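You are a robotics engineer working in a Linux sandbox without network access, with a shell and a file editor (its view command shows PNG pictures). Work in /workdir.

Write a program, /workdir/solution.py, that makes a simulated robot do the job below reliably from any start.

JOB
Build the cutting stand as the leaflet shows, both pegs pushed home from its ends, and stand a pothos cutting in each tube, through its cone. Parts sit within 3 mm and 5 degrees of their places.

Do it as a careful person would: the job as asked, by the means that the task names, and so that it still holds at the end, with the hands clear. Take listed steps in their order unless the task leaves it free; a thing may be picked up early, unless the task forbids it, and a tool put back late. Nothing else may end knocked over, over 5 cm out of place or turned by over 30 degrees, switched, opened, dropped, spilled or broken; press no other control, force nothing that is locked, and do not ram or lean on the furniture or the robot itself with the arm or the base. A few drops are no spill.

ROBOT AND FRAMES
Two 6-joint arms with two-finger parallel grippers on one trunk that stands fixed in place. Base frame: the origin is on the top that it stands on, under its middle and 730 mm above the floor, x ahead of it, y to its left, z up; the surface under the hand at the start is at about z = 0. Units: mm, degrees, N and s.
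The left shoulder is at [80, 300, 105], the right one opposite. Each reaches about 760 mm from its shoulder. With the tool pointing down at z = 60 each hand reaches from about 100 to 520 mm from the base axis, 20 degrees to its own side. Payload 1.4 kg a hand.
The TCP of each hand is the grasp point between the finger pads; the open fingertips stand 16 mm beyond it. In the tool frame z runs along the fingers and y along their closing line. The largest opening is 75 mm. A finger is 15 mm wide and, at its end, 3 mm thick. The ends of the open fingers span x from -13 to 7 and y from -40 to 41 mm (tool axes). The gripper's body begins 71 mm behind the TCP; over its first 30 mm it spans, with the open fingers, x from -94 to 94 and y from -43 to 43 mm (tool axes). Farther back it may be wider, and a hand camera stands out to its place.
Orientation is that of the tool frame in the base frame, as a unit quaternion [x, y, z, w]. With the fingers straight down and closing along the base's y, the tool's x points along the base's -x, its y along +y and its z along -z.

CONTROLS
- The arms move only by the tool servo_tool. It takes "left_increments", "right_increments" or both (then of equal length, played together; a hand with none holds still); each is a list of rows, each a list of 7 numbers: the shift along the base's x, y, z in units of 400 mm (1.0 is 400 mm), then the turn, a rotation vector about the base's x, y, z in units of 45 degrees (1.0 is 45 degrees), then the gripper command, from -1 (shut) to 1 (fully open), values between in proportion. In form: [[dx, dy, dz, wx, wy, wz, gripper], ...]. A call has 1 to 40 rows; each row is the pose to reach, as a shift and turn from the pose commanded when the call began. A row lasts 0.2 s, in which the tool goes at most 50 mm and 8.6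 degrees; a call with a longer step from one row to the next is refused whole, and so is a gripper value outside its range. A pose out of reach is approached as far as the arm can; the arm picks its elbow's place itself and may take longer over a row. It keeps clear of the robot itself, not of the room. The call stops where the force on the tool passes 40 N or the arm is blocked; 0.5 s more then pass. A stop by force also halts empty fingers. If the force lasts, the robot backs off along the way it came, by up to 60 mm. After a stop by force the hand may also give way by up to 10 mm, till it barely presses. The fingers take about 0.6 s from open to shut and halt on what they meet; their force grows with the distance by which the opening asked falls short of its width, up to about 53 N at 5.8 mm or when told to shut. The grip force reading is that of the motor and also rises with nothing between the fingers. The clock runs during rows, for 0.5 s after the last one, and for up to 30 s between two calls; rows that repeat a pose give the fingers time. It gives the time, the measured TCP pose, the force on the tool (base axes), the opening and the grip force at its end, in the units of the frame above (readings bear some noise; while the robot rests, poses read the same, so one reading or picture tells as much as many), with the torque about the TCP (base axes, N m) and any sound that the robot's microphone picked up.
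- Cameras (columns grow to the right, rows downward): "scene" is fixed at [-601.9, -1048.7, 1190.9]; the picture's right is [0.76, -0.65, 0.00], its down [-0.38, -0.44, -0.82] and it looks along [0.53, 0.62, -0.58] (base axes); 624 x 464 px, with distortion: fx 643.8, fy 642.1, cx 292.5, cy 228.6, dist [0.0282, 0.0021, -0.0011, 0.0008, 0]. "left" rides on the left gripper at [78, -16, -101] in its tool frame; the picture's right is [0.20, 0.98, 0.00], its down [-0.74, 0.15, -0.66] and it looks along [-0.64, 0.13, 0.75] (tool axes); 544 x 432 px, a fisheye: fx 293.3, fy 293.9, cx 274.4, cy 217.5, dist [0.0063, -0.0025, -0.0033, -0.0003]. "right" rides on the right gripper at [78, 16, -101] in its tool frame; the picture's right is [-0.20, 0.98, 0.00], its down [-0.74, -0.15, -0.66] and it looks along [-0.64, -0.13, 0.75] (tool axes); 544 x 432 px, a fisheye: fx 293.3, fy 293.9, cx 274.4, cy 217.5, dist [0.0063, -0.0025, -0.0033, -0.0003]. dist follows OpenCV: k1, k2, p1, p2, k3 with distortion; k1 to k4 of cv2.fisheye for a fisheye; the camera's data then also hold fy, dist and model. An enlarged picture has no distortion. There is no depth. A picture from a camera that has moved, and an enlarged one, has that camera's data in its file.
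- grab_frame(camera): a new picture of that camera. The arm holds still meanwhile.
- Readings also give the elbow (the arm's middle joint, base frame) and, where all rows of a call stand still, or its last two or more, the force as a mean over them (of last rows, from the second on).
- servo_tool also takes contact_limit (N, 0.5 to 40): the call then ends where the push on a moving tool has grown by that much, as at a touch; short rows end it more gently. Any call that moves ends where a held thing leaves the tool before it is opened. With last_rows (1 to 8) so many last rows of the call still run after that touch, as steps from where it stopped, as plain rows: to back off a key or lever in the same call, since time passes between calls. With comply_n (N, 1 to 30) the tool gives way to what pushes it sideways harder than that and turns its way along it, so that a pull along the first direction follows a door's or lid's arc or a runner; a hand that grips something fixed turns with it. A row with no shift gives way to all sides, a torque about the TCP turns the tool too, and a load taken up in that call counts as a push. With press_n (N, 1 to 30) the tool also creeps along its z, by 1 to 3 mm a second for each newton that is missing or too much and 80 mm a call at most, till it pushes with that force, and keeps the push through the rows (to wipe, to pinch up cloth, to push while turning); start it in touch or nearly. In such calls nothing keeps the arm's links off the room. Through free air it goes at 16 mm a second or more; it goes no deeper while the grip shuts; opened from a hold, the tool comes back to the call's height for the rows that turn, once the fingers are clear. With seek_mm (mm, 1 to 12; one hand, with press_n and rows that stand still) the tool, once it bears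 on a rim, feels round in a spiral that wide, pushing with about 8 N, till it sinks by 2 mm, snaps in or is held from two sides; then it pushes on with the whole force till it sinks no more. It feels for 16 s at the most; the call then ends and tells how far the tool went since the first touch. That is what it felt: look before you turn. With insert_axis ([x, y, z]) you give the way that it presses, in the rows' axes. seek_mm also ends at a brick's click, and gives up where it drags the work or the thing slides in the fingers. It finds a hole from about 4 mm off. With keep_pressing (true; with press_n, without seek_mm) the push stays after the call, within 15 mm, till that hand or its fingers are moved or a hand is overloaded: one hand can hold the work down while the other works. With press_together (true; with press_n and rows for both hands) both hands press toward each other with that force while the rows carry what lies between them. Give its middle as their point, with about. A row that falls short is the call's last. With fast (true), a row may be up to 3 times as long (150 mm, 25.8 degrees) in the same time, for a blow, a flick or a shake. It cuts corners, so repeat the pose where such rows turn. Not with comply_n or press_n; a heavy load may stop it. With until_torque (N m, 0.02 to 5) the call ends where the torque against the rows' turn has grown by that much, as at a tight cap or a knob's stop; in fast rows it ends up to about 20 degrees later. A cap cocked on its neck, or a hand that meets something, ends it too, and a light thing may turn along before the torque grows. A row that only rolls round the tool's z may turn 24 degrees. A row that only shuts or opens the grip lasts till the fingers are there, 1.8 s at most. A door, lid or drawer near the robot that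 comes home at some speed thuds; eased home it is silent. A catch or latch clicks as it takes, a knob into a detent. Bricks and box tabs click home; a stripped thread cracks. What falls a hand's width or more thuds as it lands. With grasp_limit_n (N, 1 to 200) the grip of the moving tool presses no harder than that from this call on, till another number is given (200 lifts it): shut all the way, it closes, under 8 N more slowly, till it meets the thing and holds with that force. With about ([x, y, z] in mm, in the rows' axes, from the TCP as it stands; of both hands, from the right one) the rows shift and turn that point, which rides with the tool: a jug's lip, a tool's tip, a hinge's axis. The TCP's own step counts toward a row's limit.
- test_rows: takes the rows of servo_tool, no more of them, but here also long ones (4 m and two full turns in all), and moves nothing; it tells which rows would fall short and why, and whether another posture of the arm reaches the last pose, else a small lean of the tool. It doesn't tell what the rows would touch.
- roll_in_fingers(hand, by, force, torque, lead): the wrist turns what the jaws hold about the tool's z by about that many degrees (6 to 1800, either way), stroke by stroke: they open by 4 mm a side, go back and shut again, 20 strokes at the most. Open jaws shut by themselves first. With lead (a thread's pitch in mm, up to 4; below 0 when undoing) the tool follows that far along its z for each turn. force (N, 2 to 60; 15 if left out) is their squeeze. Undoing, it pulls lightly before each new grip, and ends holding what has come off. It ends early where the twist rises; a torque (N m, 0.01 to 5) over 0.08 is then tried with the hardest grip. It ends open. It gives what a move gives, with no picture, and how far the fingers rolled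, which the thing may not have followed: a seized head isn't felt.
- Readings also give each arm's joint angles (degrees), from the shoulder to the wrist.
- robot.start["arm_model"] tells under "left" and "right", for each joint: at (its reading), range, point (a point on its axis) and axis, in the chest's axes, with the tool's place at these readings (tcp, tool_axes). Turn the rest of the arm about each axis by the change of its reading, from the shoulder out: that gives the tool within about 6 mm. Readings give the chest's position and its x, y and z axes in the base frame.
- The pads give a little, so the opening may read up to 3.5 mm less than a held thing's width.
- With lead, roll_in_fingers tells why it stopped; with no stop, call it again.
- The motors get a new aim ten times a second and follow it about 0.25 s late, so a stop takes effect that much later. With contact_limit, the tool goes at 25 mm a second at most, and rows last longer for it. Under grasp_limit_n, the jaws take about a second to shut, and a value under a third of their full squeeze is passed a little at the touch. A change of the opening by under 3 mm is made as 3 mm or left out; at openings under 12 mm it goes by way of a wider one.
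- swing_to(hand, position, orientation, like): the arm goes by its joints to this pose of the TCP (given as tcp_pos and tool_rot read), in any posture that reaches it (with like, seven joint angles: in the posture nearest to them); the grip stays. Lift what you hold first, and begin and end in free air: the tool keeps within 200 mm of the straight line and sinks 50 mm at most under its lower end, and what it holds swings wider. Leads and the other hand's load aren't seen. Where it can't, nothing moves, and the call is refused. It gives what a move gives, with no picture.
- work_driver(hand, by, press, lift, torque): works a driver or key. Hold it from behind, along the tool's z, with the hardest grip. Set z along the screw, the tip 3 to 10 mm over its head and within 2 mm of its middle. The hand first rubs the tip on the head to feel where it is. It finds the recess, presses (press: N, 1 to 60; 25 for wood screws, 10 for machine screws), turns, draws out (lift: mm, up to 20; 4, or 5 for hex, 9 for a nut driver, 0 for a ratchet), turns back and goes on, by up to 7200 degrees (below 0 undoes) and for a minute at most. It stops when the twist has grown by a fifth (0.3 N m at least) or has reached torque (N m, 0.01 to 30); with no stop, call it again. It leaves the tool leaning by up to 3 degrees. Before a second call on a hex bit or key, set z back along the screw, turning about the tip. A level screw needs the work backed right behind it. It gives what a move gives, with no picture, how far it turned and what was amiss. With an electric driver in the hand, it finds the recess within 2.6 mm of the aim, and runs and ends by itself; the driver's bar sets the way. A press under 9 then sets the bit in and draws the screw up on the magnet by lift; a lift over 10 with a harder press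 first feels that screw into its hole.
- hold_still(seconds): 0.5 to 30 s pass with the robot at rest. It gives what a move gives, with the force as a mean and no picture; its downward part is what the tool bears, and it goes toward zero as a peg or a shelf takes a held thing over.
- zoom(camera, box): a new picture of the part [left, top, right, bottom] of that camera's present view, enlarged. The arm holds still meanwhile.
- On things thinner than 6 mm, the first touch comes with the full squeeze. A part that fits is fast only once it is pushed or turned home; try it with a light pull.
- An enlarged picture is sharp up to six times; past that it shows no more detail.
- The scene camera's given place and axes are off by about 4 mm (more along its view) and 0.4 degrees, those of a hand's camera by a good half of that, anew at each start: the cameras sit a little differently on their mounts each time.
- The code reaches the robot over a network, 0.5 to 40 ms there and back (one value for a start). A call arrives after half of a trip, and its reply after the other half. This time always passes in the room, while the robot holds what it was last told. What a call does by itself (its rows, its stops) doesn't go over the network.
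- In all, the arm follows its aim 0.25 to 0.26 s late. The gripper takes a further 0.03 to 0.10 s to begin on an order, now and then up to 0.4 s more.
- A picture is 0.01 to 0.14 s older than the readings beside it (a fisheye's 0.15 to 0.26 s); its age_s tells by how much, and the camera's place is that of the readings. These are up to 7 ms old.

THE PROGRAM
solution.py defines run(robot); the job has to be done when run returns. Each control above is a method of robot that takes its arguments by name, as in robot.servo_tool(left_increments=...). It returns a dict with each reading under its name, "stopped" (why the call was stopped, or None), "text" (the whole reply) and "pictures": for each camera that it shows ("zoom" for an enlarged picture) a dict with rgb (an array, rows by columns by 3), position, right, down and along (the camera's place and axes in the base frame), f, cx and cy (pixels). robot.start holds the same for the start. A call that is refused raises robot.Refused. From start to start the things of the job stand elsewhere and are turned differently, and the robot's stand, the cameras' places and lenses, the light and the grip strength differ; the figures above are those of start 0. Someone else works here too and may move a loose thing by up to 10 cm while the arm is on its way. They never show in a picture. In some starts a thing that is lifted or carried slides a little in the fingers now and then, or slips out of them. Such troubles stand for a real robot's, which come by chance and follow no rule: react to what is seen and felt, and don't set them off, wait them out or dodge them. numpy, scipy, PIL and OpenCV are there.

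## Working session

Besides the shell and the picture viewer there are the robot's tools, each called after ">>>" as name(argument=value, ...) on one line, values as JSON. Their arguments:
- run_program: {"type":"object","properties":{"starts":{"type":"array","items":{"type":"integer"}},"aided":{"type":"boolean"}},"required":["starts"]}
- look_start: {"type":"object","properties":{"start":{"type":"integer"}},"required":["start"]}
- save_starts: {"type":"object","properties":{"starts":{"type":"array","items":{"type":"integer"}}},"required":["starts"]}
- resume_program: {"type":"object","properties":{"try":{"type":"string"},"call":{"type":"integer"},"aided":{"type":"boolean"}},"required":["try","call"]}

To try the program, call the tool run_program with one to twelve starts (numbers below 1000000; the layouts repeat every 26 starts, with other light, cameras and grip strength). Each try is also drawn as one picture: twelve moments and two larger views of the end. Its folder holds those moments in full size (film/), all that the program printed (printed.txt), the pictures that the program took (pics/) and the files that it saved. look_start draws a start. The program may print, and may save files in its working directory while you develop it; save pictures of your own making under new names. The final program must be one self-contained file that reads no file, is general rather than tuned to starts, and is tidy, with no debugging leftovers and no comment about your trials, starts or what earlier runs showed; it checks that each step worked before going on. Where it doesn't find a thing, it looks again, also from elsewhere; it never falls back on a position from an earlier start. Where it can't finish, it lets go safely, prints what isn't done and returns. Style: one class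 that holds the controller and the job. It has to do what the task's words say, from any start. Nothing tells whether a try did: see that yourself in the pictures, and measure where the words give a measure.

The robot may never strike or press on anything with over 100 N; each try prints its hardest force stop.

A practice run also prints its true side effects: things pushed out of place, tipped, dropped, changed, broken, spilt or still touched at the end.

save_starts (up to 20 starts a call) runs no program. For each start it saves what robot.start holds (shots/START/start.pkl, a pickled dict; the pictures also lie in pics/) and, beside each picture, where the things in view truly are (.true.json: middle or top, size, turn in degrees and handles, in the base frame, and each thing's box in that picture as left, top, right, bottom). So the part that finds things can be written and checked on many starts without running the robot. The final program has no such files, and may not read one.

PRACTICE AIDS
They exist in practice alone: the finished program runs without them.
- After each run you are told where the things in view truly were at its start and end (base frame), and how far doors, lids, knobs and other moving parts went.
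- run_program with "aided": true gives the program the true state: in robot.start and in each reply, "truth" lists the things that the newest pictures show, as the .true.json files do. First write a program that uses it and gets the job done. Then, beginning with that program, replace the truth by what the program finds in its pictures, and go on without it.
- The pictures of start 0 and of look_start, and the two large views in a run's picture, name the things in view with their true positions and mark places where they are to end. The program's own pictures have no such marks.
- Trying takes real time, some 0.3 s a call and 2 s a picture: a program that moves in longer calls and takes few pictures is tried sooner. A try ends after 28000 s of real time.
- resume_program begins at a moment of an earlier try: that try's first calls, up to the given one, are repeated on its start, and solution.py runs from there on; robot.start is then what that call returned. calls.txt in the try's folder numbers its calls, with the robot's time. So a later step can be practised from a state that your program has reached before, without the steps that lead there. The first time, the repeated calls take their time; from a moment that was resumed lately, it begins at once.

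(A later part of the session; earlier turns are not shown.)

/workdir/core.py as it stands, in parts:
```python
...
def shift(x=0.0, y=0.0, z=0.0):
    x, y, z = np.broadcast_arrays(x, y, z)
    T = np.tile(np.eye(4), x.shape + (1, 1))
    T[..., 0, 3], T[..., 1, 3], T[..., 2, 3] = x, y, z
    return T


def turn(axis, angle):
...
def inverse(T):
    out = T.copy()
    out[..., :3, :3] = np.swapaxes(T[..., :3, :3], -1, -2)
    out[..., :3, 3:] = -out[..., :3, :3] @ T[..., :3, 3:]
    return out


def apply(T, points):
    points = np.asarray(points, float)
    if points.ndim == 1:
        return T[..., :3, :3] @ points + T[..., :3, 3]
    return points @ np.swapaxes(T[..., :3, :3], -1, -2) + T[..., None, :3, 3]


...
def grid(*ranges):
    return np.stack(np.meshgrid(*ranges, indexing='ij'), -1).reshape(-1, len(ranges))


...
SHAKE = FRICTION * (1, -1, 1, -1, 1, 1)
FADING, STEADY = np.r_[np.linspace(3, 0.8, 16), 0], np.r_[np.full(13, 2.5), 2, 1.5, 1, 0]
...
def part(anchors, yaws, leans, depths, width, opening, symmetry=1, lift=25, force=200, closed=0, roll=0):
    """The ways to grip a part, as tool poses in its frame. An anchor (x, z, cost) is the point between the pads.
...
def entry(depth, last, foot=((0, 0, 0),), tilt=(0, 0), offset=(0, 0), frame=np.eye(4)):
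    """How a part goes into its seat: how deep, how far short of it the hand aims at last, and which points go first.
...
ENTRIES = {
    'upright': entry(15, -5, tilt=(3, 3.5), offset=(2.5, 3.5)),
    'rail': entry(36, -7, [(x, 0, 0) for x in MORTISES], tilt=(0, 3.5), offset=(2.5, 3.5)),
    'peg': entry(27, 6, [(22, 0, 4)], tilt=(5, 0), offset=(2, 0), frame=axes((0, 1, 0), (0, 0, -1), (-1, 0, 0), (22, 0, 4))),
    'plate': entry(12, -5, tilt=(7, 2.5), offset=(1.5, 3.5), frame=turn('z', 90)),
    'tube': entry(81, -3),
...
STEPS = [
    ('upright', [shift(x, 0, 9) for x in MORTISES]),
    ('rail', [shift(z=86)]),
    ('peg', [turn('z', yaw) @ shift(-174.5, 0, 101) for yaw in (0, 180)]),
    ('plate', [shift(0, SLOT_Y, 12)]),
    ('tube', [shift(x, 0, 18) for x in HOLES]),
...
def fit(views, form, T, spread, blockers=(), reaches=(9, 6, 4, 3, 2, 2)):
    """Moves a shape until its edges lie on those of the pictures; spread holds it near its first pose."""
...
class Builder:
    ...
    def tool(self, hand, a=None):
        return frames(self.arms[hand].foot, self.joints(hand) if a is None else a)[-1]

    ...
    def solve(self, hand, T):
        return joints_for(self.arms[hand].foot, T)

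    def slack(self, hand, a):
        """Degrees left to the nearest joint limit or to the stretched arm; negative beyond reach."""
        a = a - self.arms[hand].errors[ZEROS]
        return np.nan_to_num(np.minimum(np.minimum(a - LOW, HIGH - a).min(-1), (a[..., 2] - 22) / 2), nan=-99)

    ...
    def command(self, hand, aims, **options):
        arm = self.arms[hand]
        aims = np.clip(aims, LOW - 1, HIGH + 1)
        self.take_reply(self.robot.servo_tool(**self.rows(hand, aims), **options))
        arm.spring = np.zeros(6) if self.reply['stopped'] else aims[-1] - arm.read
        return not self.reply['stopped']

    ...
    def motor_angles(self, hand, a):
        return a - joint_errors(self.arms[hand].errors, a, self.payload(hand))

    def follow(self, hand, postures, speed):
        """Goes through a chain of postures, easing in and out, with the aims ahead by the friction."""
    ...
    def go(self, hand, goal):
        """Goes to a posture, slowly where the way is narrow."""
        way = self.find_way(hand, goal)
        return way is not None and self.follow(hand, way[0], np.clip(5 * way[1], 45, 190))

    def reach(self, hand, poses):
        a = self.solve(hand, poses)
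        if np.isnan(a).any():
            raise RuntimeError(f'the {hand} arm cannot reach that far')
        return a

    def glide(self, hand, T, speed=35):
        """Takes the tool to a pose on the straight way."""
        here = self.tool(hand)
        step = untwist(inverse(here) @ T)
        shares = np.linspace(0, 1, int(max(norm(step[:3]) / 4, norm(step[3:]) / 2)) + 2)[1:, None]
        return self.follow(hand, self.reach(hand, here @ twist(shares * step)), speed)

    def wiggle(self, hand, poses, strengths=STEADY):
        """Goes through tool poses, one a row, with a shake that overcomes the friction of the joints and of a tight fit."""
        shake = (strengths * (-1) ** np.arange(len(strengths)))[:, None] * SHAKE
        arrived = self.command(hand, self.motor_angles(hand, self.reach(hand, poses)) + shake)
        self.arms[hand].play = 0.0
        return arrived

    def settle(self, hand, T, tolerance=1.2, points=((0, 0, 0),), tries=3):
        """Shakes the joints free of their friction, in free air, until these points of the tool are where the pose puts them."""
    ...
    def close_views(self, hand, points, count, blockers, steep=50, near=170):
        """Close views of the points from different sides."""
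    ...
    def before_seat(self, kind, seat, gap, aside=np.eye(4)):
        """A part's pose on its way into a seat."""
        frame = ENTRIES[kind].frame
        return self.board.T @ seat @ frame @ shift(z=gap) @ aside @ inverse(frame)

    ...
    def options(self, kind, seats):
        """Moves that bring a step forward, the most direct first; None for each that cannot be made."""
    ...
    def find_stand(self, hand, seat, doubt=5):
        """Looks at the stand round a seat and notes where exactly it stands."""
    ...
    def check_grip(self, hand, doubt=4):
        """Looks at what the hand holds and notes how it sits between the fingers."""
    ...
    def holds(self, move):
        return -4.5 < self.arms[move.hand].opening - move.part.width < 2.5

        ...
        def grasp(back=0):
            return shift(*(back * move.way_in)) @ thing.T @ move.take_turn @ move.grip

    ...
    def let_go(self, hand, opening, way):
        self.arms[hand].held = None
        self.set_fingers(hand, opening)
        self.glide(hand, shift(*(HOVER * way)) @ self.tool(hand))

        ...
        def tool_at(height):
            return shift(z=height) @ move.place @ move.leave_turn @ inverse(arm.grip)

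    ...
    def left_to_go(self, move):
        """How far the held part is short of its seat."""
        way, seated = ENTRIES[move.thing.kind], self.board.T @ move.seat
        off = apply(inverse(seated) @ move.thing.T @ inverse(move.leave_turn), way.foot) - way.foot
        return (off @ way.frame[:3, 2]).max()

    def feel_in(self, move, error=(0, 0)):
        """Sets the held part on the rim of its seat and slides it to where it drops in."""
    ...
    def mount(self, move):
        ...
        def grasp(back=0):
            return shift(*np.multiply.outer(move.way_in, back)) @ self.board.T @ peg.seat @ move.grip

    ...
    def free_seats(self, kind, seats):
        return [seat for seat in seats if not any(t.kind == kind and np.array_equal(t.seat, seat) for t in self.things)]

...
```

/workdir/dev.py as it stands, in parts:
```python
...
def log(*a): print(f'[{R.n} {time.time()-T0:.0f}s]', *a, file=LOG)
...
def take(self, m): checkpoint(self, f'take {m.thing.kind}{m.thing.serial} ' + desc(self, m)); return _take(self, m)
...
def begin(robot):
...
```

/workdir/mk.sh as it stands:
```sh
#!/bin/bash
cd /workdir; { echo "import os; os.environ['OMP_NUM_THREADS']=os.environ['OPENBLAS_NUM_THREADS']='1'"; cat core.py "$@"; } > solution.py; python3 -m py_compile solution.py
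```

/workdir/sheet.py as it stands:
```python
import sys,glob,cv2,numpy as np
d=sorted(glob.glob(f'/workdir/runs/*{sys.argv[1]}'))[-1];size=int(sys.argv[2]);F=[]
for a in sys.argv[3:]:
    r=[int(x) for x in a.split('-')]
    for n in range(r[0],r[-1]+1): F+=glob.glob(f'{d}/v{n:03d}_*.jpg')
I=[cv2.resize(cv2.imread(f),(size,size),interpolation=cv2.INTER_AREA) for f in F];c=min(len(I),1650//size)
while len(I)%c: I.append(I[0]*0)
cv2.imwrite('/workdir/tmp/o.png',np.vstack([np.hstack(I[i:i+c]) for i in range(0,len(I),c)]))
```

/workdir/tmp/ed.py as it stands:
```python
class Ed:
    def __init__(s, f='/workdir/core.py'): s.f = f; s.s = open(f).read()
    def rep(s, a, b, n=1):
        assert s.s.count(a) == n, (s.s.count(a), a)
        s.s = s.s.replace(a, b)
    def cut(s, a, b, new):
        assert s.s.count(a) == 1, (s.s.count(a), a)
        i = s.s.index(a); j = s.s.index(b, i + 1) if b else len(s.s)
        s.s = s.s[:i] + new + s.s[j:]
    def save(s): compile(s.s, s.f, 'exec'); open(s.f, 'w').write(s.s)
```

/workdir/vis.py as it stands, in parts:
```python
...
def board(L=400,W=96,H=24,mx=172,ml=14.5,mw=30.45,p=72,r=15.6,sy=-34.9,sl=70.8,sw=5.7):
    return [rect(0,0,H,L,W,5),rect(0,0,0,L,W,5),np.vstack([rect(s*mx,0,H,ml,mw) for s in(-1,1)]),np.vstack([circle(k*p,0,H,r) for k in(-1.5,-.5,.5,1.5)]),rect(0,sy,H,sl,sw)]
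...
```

```bash
cd /workdir
python3 - <<'EOF'
import sys; sys.path.insert(0, '/workdir/tmp')
from ed import Ed
e = Ed()
e.rep("FADING, STEADY = np.r_[np.linspace(3, 0.8, 16), 0], np.r_[np.full(13, 2.5), 2, 1.5, 1, 0]\n",
"""FADING, GENTLE = np.r_[np.linspace(3, 0.8, 16), 0], np.r_[np.full(10, 1.5), 1.2, 0.8, 0]
# Degrees that each joint gives way per N m.
GIVE = np.array([0.72, 0.78, 0.82, 6.2, 7.0, 5.7])
""")
e.cut("    def wiggle(self", "    def settle", '''    def wiggle(self, hand, postures, strengths=GENTLE):
        """Goes through postures, one a row, with a shake that overcomes the friction of the joints and of a tight fit."""
        shake = (strengths * (-1) ** np.arange(len(strengths)))[:, None] * SHAKE
        arrived = self.command(hand, self.motor_angles(hand, postures) + shake)
        self.arms[hand].play = 0.0
        return arrived

    def pressing(self, hand, poses, point, force):
        """The postures to aim at, so that the tool stays at these poses while a point of it presses with a force."""
        a = self.reach(hand, poses)
        levers = np.stack([apply(self.tool(hand, a + d), point) - apply(poses, point) for d in 0.01 * np.eye(6)], -2) / np.radians(10)
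        return a + GIVE * (levers * np.asarray(force)[..., None, :]).sum(-1)

''')
e.rep("self.wiggle(hand, T, FADING)", "self.wiggle(hand, self.reach(hand, T), FADING)")
e.rep('''    def let_go(self, hand, opening, way):
        self.arms[hand].held = None
''', '''    def let_go(self, hand, opening, way):
        self.command(hand, np.tile(self.arms[hand].read, (2, 1)))
        self.arms[hand].held = None
''')
e.rep('''        self.glide(hand, tool_at(8))
        self.settle(hand, tool_at(8), 1.5, tries=2)
        self.wiggle(hand, tool_at(np.linspace(8, 0 if move.thing.kind == 'cutting' else -3, len(FADING))), np.minimum(FADING, 1.8))
''', '''        self.glide(hand, tool_at(12))
        self.settle(hand, tool_at(12), 2)
        self.glide(hand, tool_at(0 if move.thing.kind == 'cutting' else -2), 15)
''')
e.rep("self.wiggle(hand, grasp(np.linspace(8, 0, len(FADING))), FADING)", "self.wiggle(hand, self.reach(hand, grasp(np.linspace(8, 0, len(GENTLE)))))")
e.rep("'upright': entry(15, -5,", "'upright': entry(15, 0,")
e.rep("'rail': entry(36, -7,", "'rail': entry(36, 0,")
e.rep("'plate': entry(12, -5,", "'plate': entry(12, 0,")
e.rep("entry(81, -3)", "entry(83, 0)")
e.rep("entry(14, -3)", "entry(14, 0)")
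e.rep("max(way.last, 0))", "way.last)")
e.rep("max(ENTRIES[thing.kind].last, 0)", "ENTRIES[thing.kind].last", 2)
e.cut("    def tool_before_seat", "    def left_to_go", '''    def aim_at_seat(self, move, gap, x=0.0, y=0.0, tilt=0.0, push_x=0.0, push_y=0.0, push=0.0):
        """The postures for the held part so far short of its seat, so far aside and tilted, and so pushed; x and y run away from the wrist."""
        hand, kind, way = move.hand, move.thing.kind, ENTRIES[move.thing.kind]
        to_tool, frame = move.leave_turn @ inverse(self.arms[hand].grip), (self.board.T @ move.seat @ way.frame)[:3, :3]
        sx, sy = np.where((inverse(way.frame) @ move.leave_turn @ move.grip)[:2, 2] < 0, -1, 1)
        aside = shift(sx * x, sy * y) @ turn('y', sx * way.tilt[0] * tilt) @ turn('x', -sy * way.tilt[1] * tilt)
        force = np.stack(np.broadcast_arrays(sx * push_x, sy * push_y, -push), -1) @ frame.T
        return self.pressing(hand, self.before_seat(kind, move.seat, gap, aside) @ to_tool, apply(inverse(to_tool), way.foot).mean(0), force)

''')
e.cut("    def feel_in", "    def mount(self", '''    def feel_in(self, move, error=(0, 0)):
        """Sets the held part on the rim of its seat and slides it to where it drops in."""
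        hand, way = move.hand, ENTRIES[move.thing.kind]
        (x, y), rim = np.array(error) - way.offset, way.depth
        foot = apply(self.arms[hand].grip @ inverse(move.leave_turn), way.foot)
        self.settle(hand, self.tool(hand, self.aim_at_seat(move, rim + 10, x, y, 1)), 1.2, foot)
        path = [(rim + 10, x, y, 1, 0, 0, 0), (rim - 1, x, y, 1, 0, 0, 0)]
        if way.offset[0]:
            path += [(rim - 1, x, y, 1, 0, 0, way.push), (rim - 1, 2, y, 1, 2, 0, way.push), (rim - 2, 0, y, 1, -0.8, 0, way.push)]
        if way.offset[1]:
            path += [(rim - 2, 0, y, 1, 0, 0, way.push), (rim - 3, 0, 2, 1, 0, 1.5, way.push)]
        path += [(rim - 6, 0, 0, 0.3, 0, 0, way.push / 2)]
        self.follow(hand, self.aim_at_seat(move, *np.transpose(path)), 28)
        self.left_to_go(move)
        self.wiggle(hand, self.aim_at_seat(move, rim - 7, push=way.push / 2))
        return self.left_to_go(move) < rim - 4

    def push_in(self, move):
        """Works a part that has found its seat in all the way, with more force where it sticks."""
        hand, way = move.hand, ENTRIES[move.thing.kind]
        gaps = np.linspace(way.depth - 7, way.last, int(np.ceil((way.depth - 7 - way.last) / 20)) + 1)
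        for start, goal in zip(gaps, gaps[1:]):
            self.wiggle(hand, self.aim_at_seat(move, np.linspace(start, goal, len(GENTLE))))
            for push in way.push * np.array([1, 2, 4]):
                if self.left_to_go(move) > goal + (4 if goal > way.last else 1.5) or (goal == 0 and push == way.push):
                    self.wiggle(hand, self.aim_at_seat(move, max(goal, self.left_to_go(move) - 3), push=push))
            if move.thing.kind == 'rail':
                self.check_grip(hand)
            if self.left_to_go(move) > goal + (6 if goal > way.last else 3):
                return False
        return True

    def insert(self, move):
        hand, kind = move.hand, move.thing.kind
        hover = ENTRIES[kind].depth + 12
        for attempt in range(6):
            above = shift(z=14 * (kind in ('rail', 'peg'))) @ self.tool(hand, self.aim_at_seat(move, hover))
            lookouts = [shift(*y * self.board.T[:3, 1]) @ above for y in ((-65, 65, -45, 45) if kind == 'rail' else (0,))]
            lookout = next((T for T in lookouts if self.slack(hand, self.solve(hand, T)) > 1 and self.go(hand, self.solve(hand, T))), None)
            if lookout is None:
                return False
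            self.settle(hand, lookout, tries=1)
            if not self.holds(move) or not self.check_grip(hand, 6) or not self.find_stand(hand, move.seat):
                return False
            if kind in ('rail', 'peg'):
                self.follow(hand, np.array([self.reach(hand, above), self.aim_at_seat(move, hover)]), 40)
            if self.feel_in(move, self.rng.normal(size=2) * min(attempt / 2, 1.2)) and self.push_in(move):
                return True
            self.follow(hand, self.aim_at_seat(move, np.linspace(self.left_to_go(move), hover, 6)), 25)
        return False

''')
e.rep("def entry(depth, last, foot=((0, 0, 0),), tilt=(0, 0), offset=(0, 0), frame=np.eye(4)):", "def entry(depth, last, push, foot=((0, 0, 0),), tilt=(0, 0), offset=(0, 0), frame=np.eye(4)):")
e.rep("Record(depth=depth, last=last,", "Record(depth=depth, last=last, push=push,")
for a, b in (("entry(15, 0,", "entry(15, 0, 2.5,"), ("entry(36, 0,", "entry(36, 0, 4.5,"), ("entry(27, 6,", "entry(27, 6, 1.2,"), ("entry(12, 0,", "entry(12, 0, 2.5,"), ("entry(83, 0)", "entry(83, 0, 1.2)"), ("entry(14, 0)", "entry(14, 0, 1)"), ("entry(122, 2)", "entry(122, 2, 0.2)")): e.rep(a, b)
e.save()
EOF
cat > dev_x.py <<'EOF'
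def run(robot):
    b = begin(robot)
    try:
        kind, seats = next((k, s) for k, s in STEPS if b.free_seats(k, s))
        m = next(filter(None, b.options(kind, b.free_seats(kind, seats)))); h = m.hand; hover = ENTRIES[kind].depth + 12
        assert b.take(m)
        feel = b.feel_in; N = [0]
        def trial(m, err):
            err = b.rng.uniform(-1.5, 1.5, 2); r = feel(m, err); N[0] += 1; log('RESULT', r, err); return r and N[0] >= 10
        b.feel_in = trial
        for _ in range(3):
            if b.insert(m): break
        b.let_go(h, m.part.opening, m.way_out)
        P = apply(b.board.T @ STEPS[0][1][1], grid((-20, 20), (-30, 30), (5, 110)))
        for v in b.close_views(h, P, 2, [], steep=12): save(v, [], 'side')
    except Exception: log(traceback.format_exc()); print('crash')
EOF
./mk.sh dev.py dev_x.py
```

```text
(no output)
```

>>> resume_program(try="016_start9", call=178)

```text
start 9: the program ran to its end; ended at 603 s after 109 calls; force stops 0; side effects: none; picture: runs/020_start9/film.png
truly, at the start (base frame, mm): walnut base board middle [408.0, -60.0, 12.0], turned -97.0 degrees; walnut rail middle [288.0, -50.0, 8.0], turned -90.0 degrees; walnut upright middle [515.0, -362.0, 64.0], turned -87.0 degrees; locking peg middle [499.0, 471.0, 9.0], turned 76.0 degrees; walnut upright middle [518.0, -422.0, 64.0], turned -87.0 degrees; locking peg middle [452.0, -335.0, 9.0], turned -79.0 degrees; brass name plate middle [521.0, -497.0, 28.0], turned -87.0 degrees; glass tube middle [412.0, 221.0, 53.0], turned -107.0 degrees; ceramic cone middle [181.0, -79.0, 15.0], turned -18.0 degrees; pothos cutting middle [637.0, 229.0, 4.0], turned 169.0 degrees; glass tube middle [346.0, 220.0, 53.0], turned -169.0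 degrees; ceramic cone middle [414.0, -537.0, 15.0], turned -18.0 degrees; pothos cutting middle [625.0, 362.0, 15.0], turned 99.0 degrees; glass tube middle [428.0, 341.0, 53.0], turned 176.0 degrees; ceramic cone middle [155.0, -224.0, 15.0], turned 55.0 degrees; pothos cutting middle [324.0, 290.0, 15.0], turned 139.0 degrees
truly, at the end (base frame, mm): walnut base board middle [403.0, -61.0, 12.0], turned -98.0 degrees; walnut rail middle [288.0, -50.0, 8.0], turned -90.0 degrees; walnut upright middle [515.0, -362.0, 64.0], turned -87.0 degrees; locking peg middle [499.0, 471.0, 9.0], turned 76.0 degrees; walnut upright middle [379.0, -231.0, 66.0], turned -98.0 degrees; locking peg middle [452.0, -335.0, 9.0], turned -79.0 degrees; brass name plate middle [521.0, -497.0, 28.0], turned -87.0 degrees; glass tube middle [412.0, 221.0, 53.0], turned -107.0 degrees; ceramic cone middle [181.0, -79.0, 15.0], turned -18.0 degrees; pothos cutting middle [637.0, 229.0, 4.0], turned 169.0 degrees; glass tube middle [346.0, 220.0, 53.0], turned -169.0 degrees; ceramic cone middle [414.0, -537.0, 15.0], turned -18.0 degrees; pothos cutting middle [625.0, 362.0, 15.0], turned 99.0 degrees; glass tube middle [428.0, 341.0, 53.0], turned 176.0 degrees; ceramic cone middle [155.0, -224.0, 15.0], turned 55.0 degrees; pothos cutting middle [324.0, 290.0, 15.0], turned 139.0 degrees
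```

```bash
cd /workdir && grep -vE "held|locate stand|settle" runs/020_start9/log.txt | cut -c1-150 | tail -n +6 | uniq; ls runs/020_start9 | tail -2
```

```text
[192 24s] take === upright8 True
[200 52s] left_to_go 7.0 [-0.3 -0.4  7.  -1.5  1.1  0. ] F [2.5, 0.5, 0.4] w 13.2
[201 56s] left_to_go 5.4 [ 1.2 -1.4  5.4 -0.4 -0.1 -0. ] F [1.0, 0.4, -0.4] w 13.2
[201 56s] RESULT True [-0.2  0.9]
[201 56s] left_to_go 5.4 [ 1.2 -1.4  5.4 -0.4 -0.1 -0. ] F [1.0, 0.4, -0.4] w 13.2
[208 75s] left_to_go 7.3 [ 0.4 -1.7  7.3 -1.4  1.1  0. ] F [1.7, 0.5, 0.5] w 13.2
[209 80s] left_to_go 4.8 [ 0.9 -2.5  4.8 -0.6 -0.  -0.2] F [1.0, 0.2, 0.1] w 13.2
[209 80s] RESULT True [1.  0.2]
[209 80s] left_to_go 4.8 [ 0.9 -2.5  4.8 -0.6 -0.  -0.2] F [1.0, 0.2, 0.1] w 13.2
[216 100s] left_to_go 7.6 [ 0.5 -2.3  7.6 -1.3  0.9 -0. ] F [2.2, 0.8, -0.4] w 13.2
[217 104s] left_to_go 4.4 [ 1.3 -2.7  4.4 -0.7  0.  -0.2] F [0.6, 0.1, 0.0] w 13.2
[217 104s] RESULT True [-0.6 -0.7]
[217 104s] left_to_go 4.4 [ 1.3 -2.7  4.4 -0.7  0.  -0.2] F [0.6, 0.1, 0.0] w 13.2
[224 129s] left_to_go 7.2 [ 0.1 -2.5  7.2 -1.4  1.   0.1] F [3.5, -0.7, 0.1] w 13.2
[225 134s] left_to_go 4.3 [ 0.7 -3.2  4.3 -0.9  0.1 -0.2] F [0.1, 0.2, -0.7] w 13.2
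[225 134s] RESULT True [-1.4 -1.1]
[225 134s] left_to_go 4.3 [ 0.7 -3.2  4.3 -0.9  0.1 -0.2] F [0.1, 0.2, -0.7] w 13.2
[232 155s] left_to_go 7.2 [-0.2 -0.7  7.2 -1.2  0.9  0.1] F [2.8, 0.0, 0.1] w 13.2
[233 159s] left_to_go 5.0 [ 0.3 -1.5  5.  -0.6  0.  -0.2] F [1.0, -0.7, -1.2] w 13.2
[233 159s] RESULT True [-1.4  1. ]
[233 159s] left_to_go 5.0 [ 0.3 -1.5  5.  -0.6  0.  -0.2] F [1.0, -0.7, -1.2] w 13.2
[241 185s] left_to_go 7.0 [ 0.6 -1.5  7.  -1.5  0.9  0.2] F [2.5, 0.3, 0.1] w 13.2
[242 190s] left_to_go 5.2 [ 0.6 -1.7  5.2 -0.4  0.  -0. ] F [0.4, -0.9, -0.6] w 13.2
[242 190s] RESULT True [-1.1  0.3]
[242 190s] left_to_go 5.2 [ 0.6 -1.7  5.2 -0.4  0.  -0. ] F [0.4, -0.9, -0.6] w 13.2
[249 214s] left_to_go 6.9 [ 0.5 -1.7  6.9 -1.4  1.   0.1] F [2.1, 0.6, 0.3] w 13.2
[250 218s] left_to_go 4.3 [ 1.2 -1.9  4.3 -0.7 -0.   0. ] F [0.0, -0.6, -0.2] w 13.2
[250 218s] RESULT True [1.2 0.2]
[250 218s] left_to_go 4.3 [ 1.2 -1.9  4.3 -0.7 -0.   0. ] F [0.0, -0.6, -0.2] w 13.2
[258 247s] left_to_go 5.5 [-0.4 -3.8  5.5 -1.9  1.   0.5] F [2.9, -0.4, 0.0] w 13.2
[259 252s] left_to_go 3.3 [ 0.4 -3.6  3.3 -1.1 -0.   0.4] F [1.2, 0.8, 0.0] w 13.2
[259 252s] RESULT True [-1.4  0.9]
[259 252s] left_to_go 3.3 [ 0.4 -3.6  3.3 -1.1 -0.   0.4] F [1.2, 0.8, 0.0] w 13.2
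[266 278s] left_to_go 4.4 [-0.1 -3.7  4.4 -2.   0.7  0.1] F [2.0, 0.6, -0.8] w 13.2
[267 283s] left_to_go 3.0 [ 0.1 -4.1  3.  -1.1 -0.1  0. ] F [-0.3, 0.0, -0.3] w 13.2
[267 283s] RESULT True [0.7 1.3]
[267 283s] left_to_go 3.0 [ 0.1 -4.1  3.  -1.1 -0.1  0. ] F [-0.3, 0.0, -0.3] w 13.2
[275 310s] left_to_go 5.0 [-0.6 -3.7  5.  -2.   1.   0.4] F [1.8, 0.1, 0.3] w 13.2
[276 314s] left_to_go 3.4 [-0.1 -3.7  3.4 -0.9  0.1  0.3] F [0.7, -0.2, -1.3] w 13.2
[276 314s] RESULT True [ 1.  -0.1]
[277 318s] left_to_go -0.5 [-1.2 -2.2 -0.5 -0.5  0.2  0.4] F [-2.4, -1.1, 1.6] w 13.2
[278 323s] left_to_go -1.0 [-0.2 -2.4 -1.  -0.6  0.2  0.1] F [0.7, 0.2, 4.0] w 13.2
[280 325s] set_fingers right 36 -> 36.0 force 0.1
v023_side.jpg
v024_side.jpg
```

```bash
cd /workdir; python3 sheet.py 020_start9 600 23-24
```

```text
(no output)
```

View /workdir/tmp/o.png

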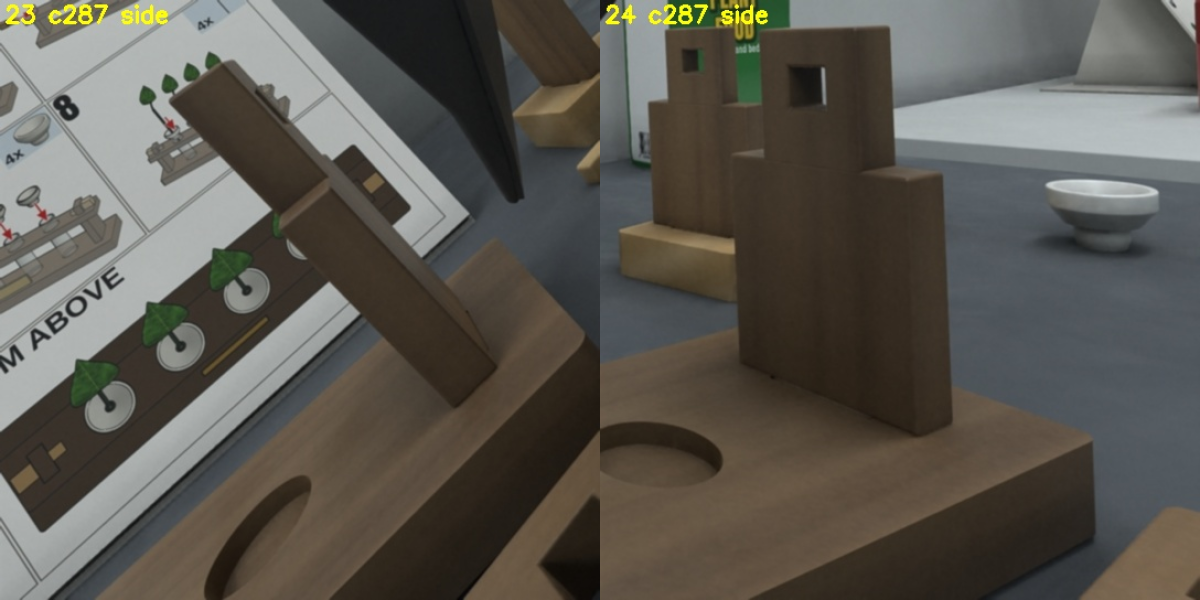

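```bash
cd /workdir; wc core.py dev*.py; cat mk.sh
```

```text
  1733  11469  91242 core.py
    93    734   6025 dev.py
     7     14    212 dev_b.py
    35    120   2134 dev_collect.py
    24     40   1275 dev_probe.py
     4     11    125 dev_s.py
    16    104    810 dev_x.py
  1912  12492 101823 total
#!/bin/bash
cd /workdir; { echo "import os; os.environ['OMP_NUM_THREADS']=os.environ['OPENBLAS_NUM_THREADS']='1'"; cat core.py "$@"; } > solution.py; python3 -m py_compile solution.py
```

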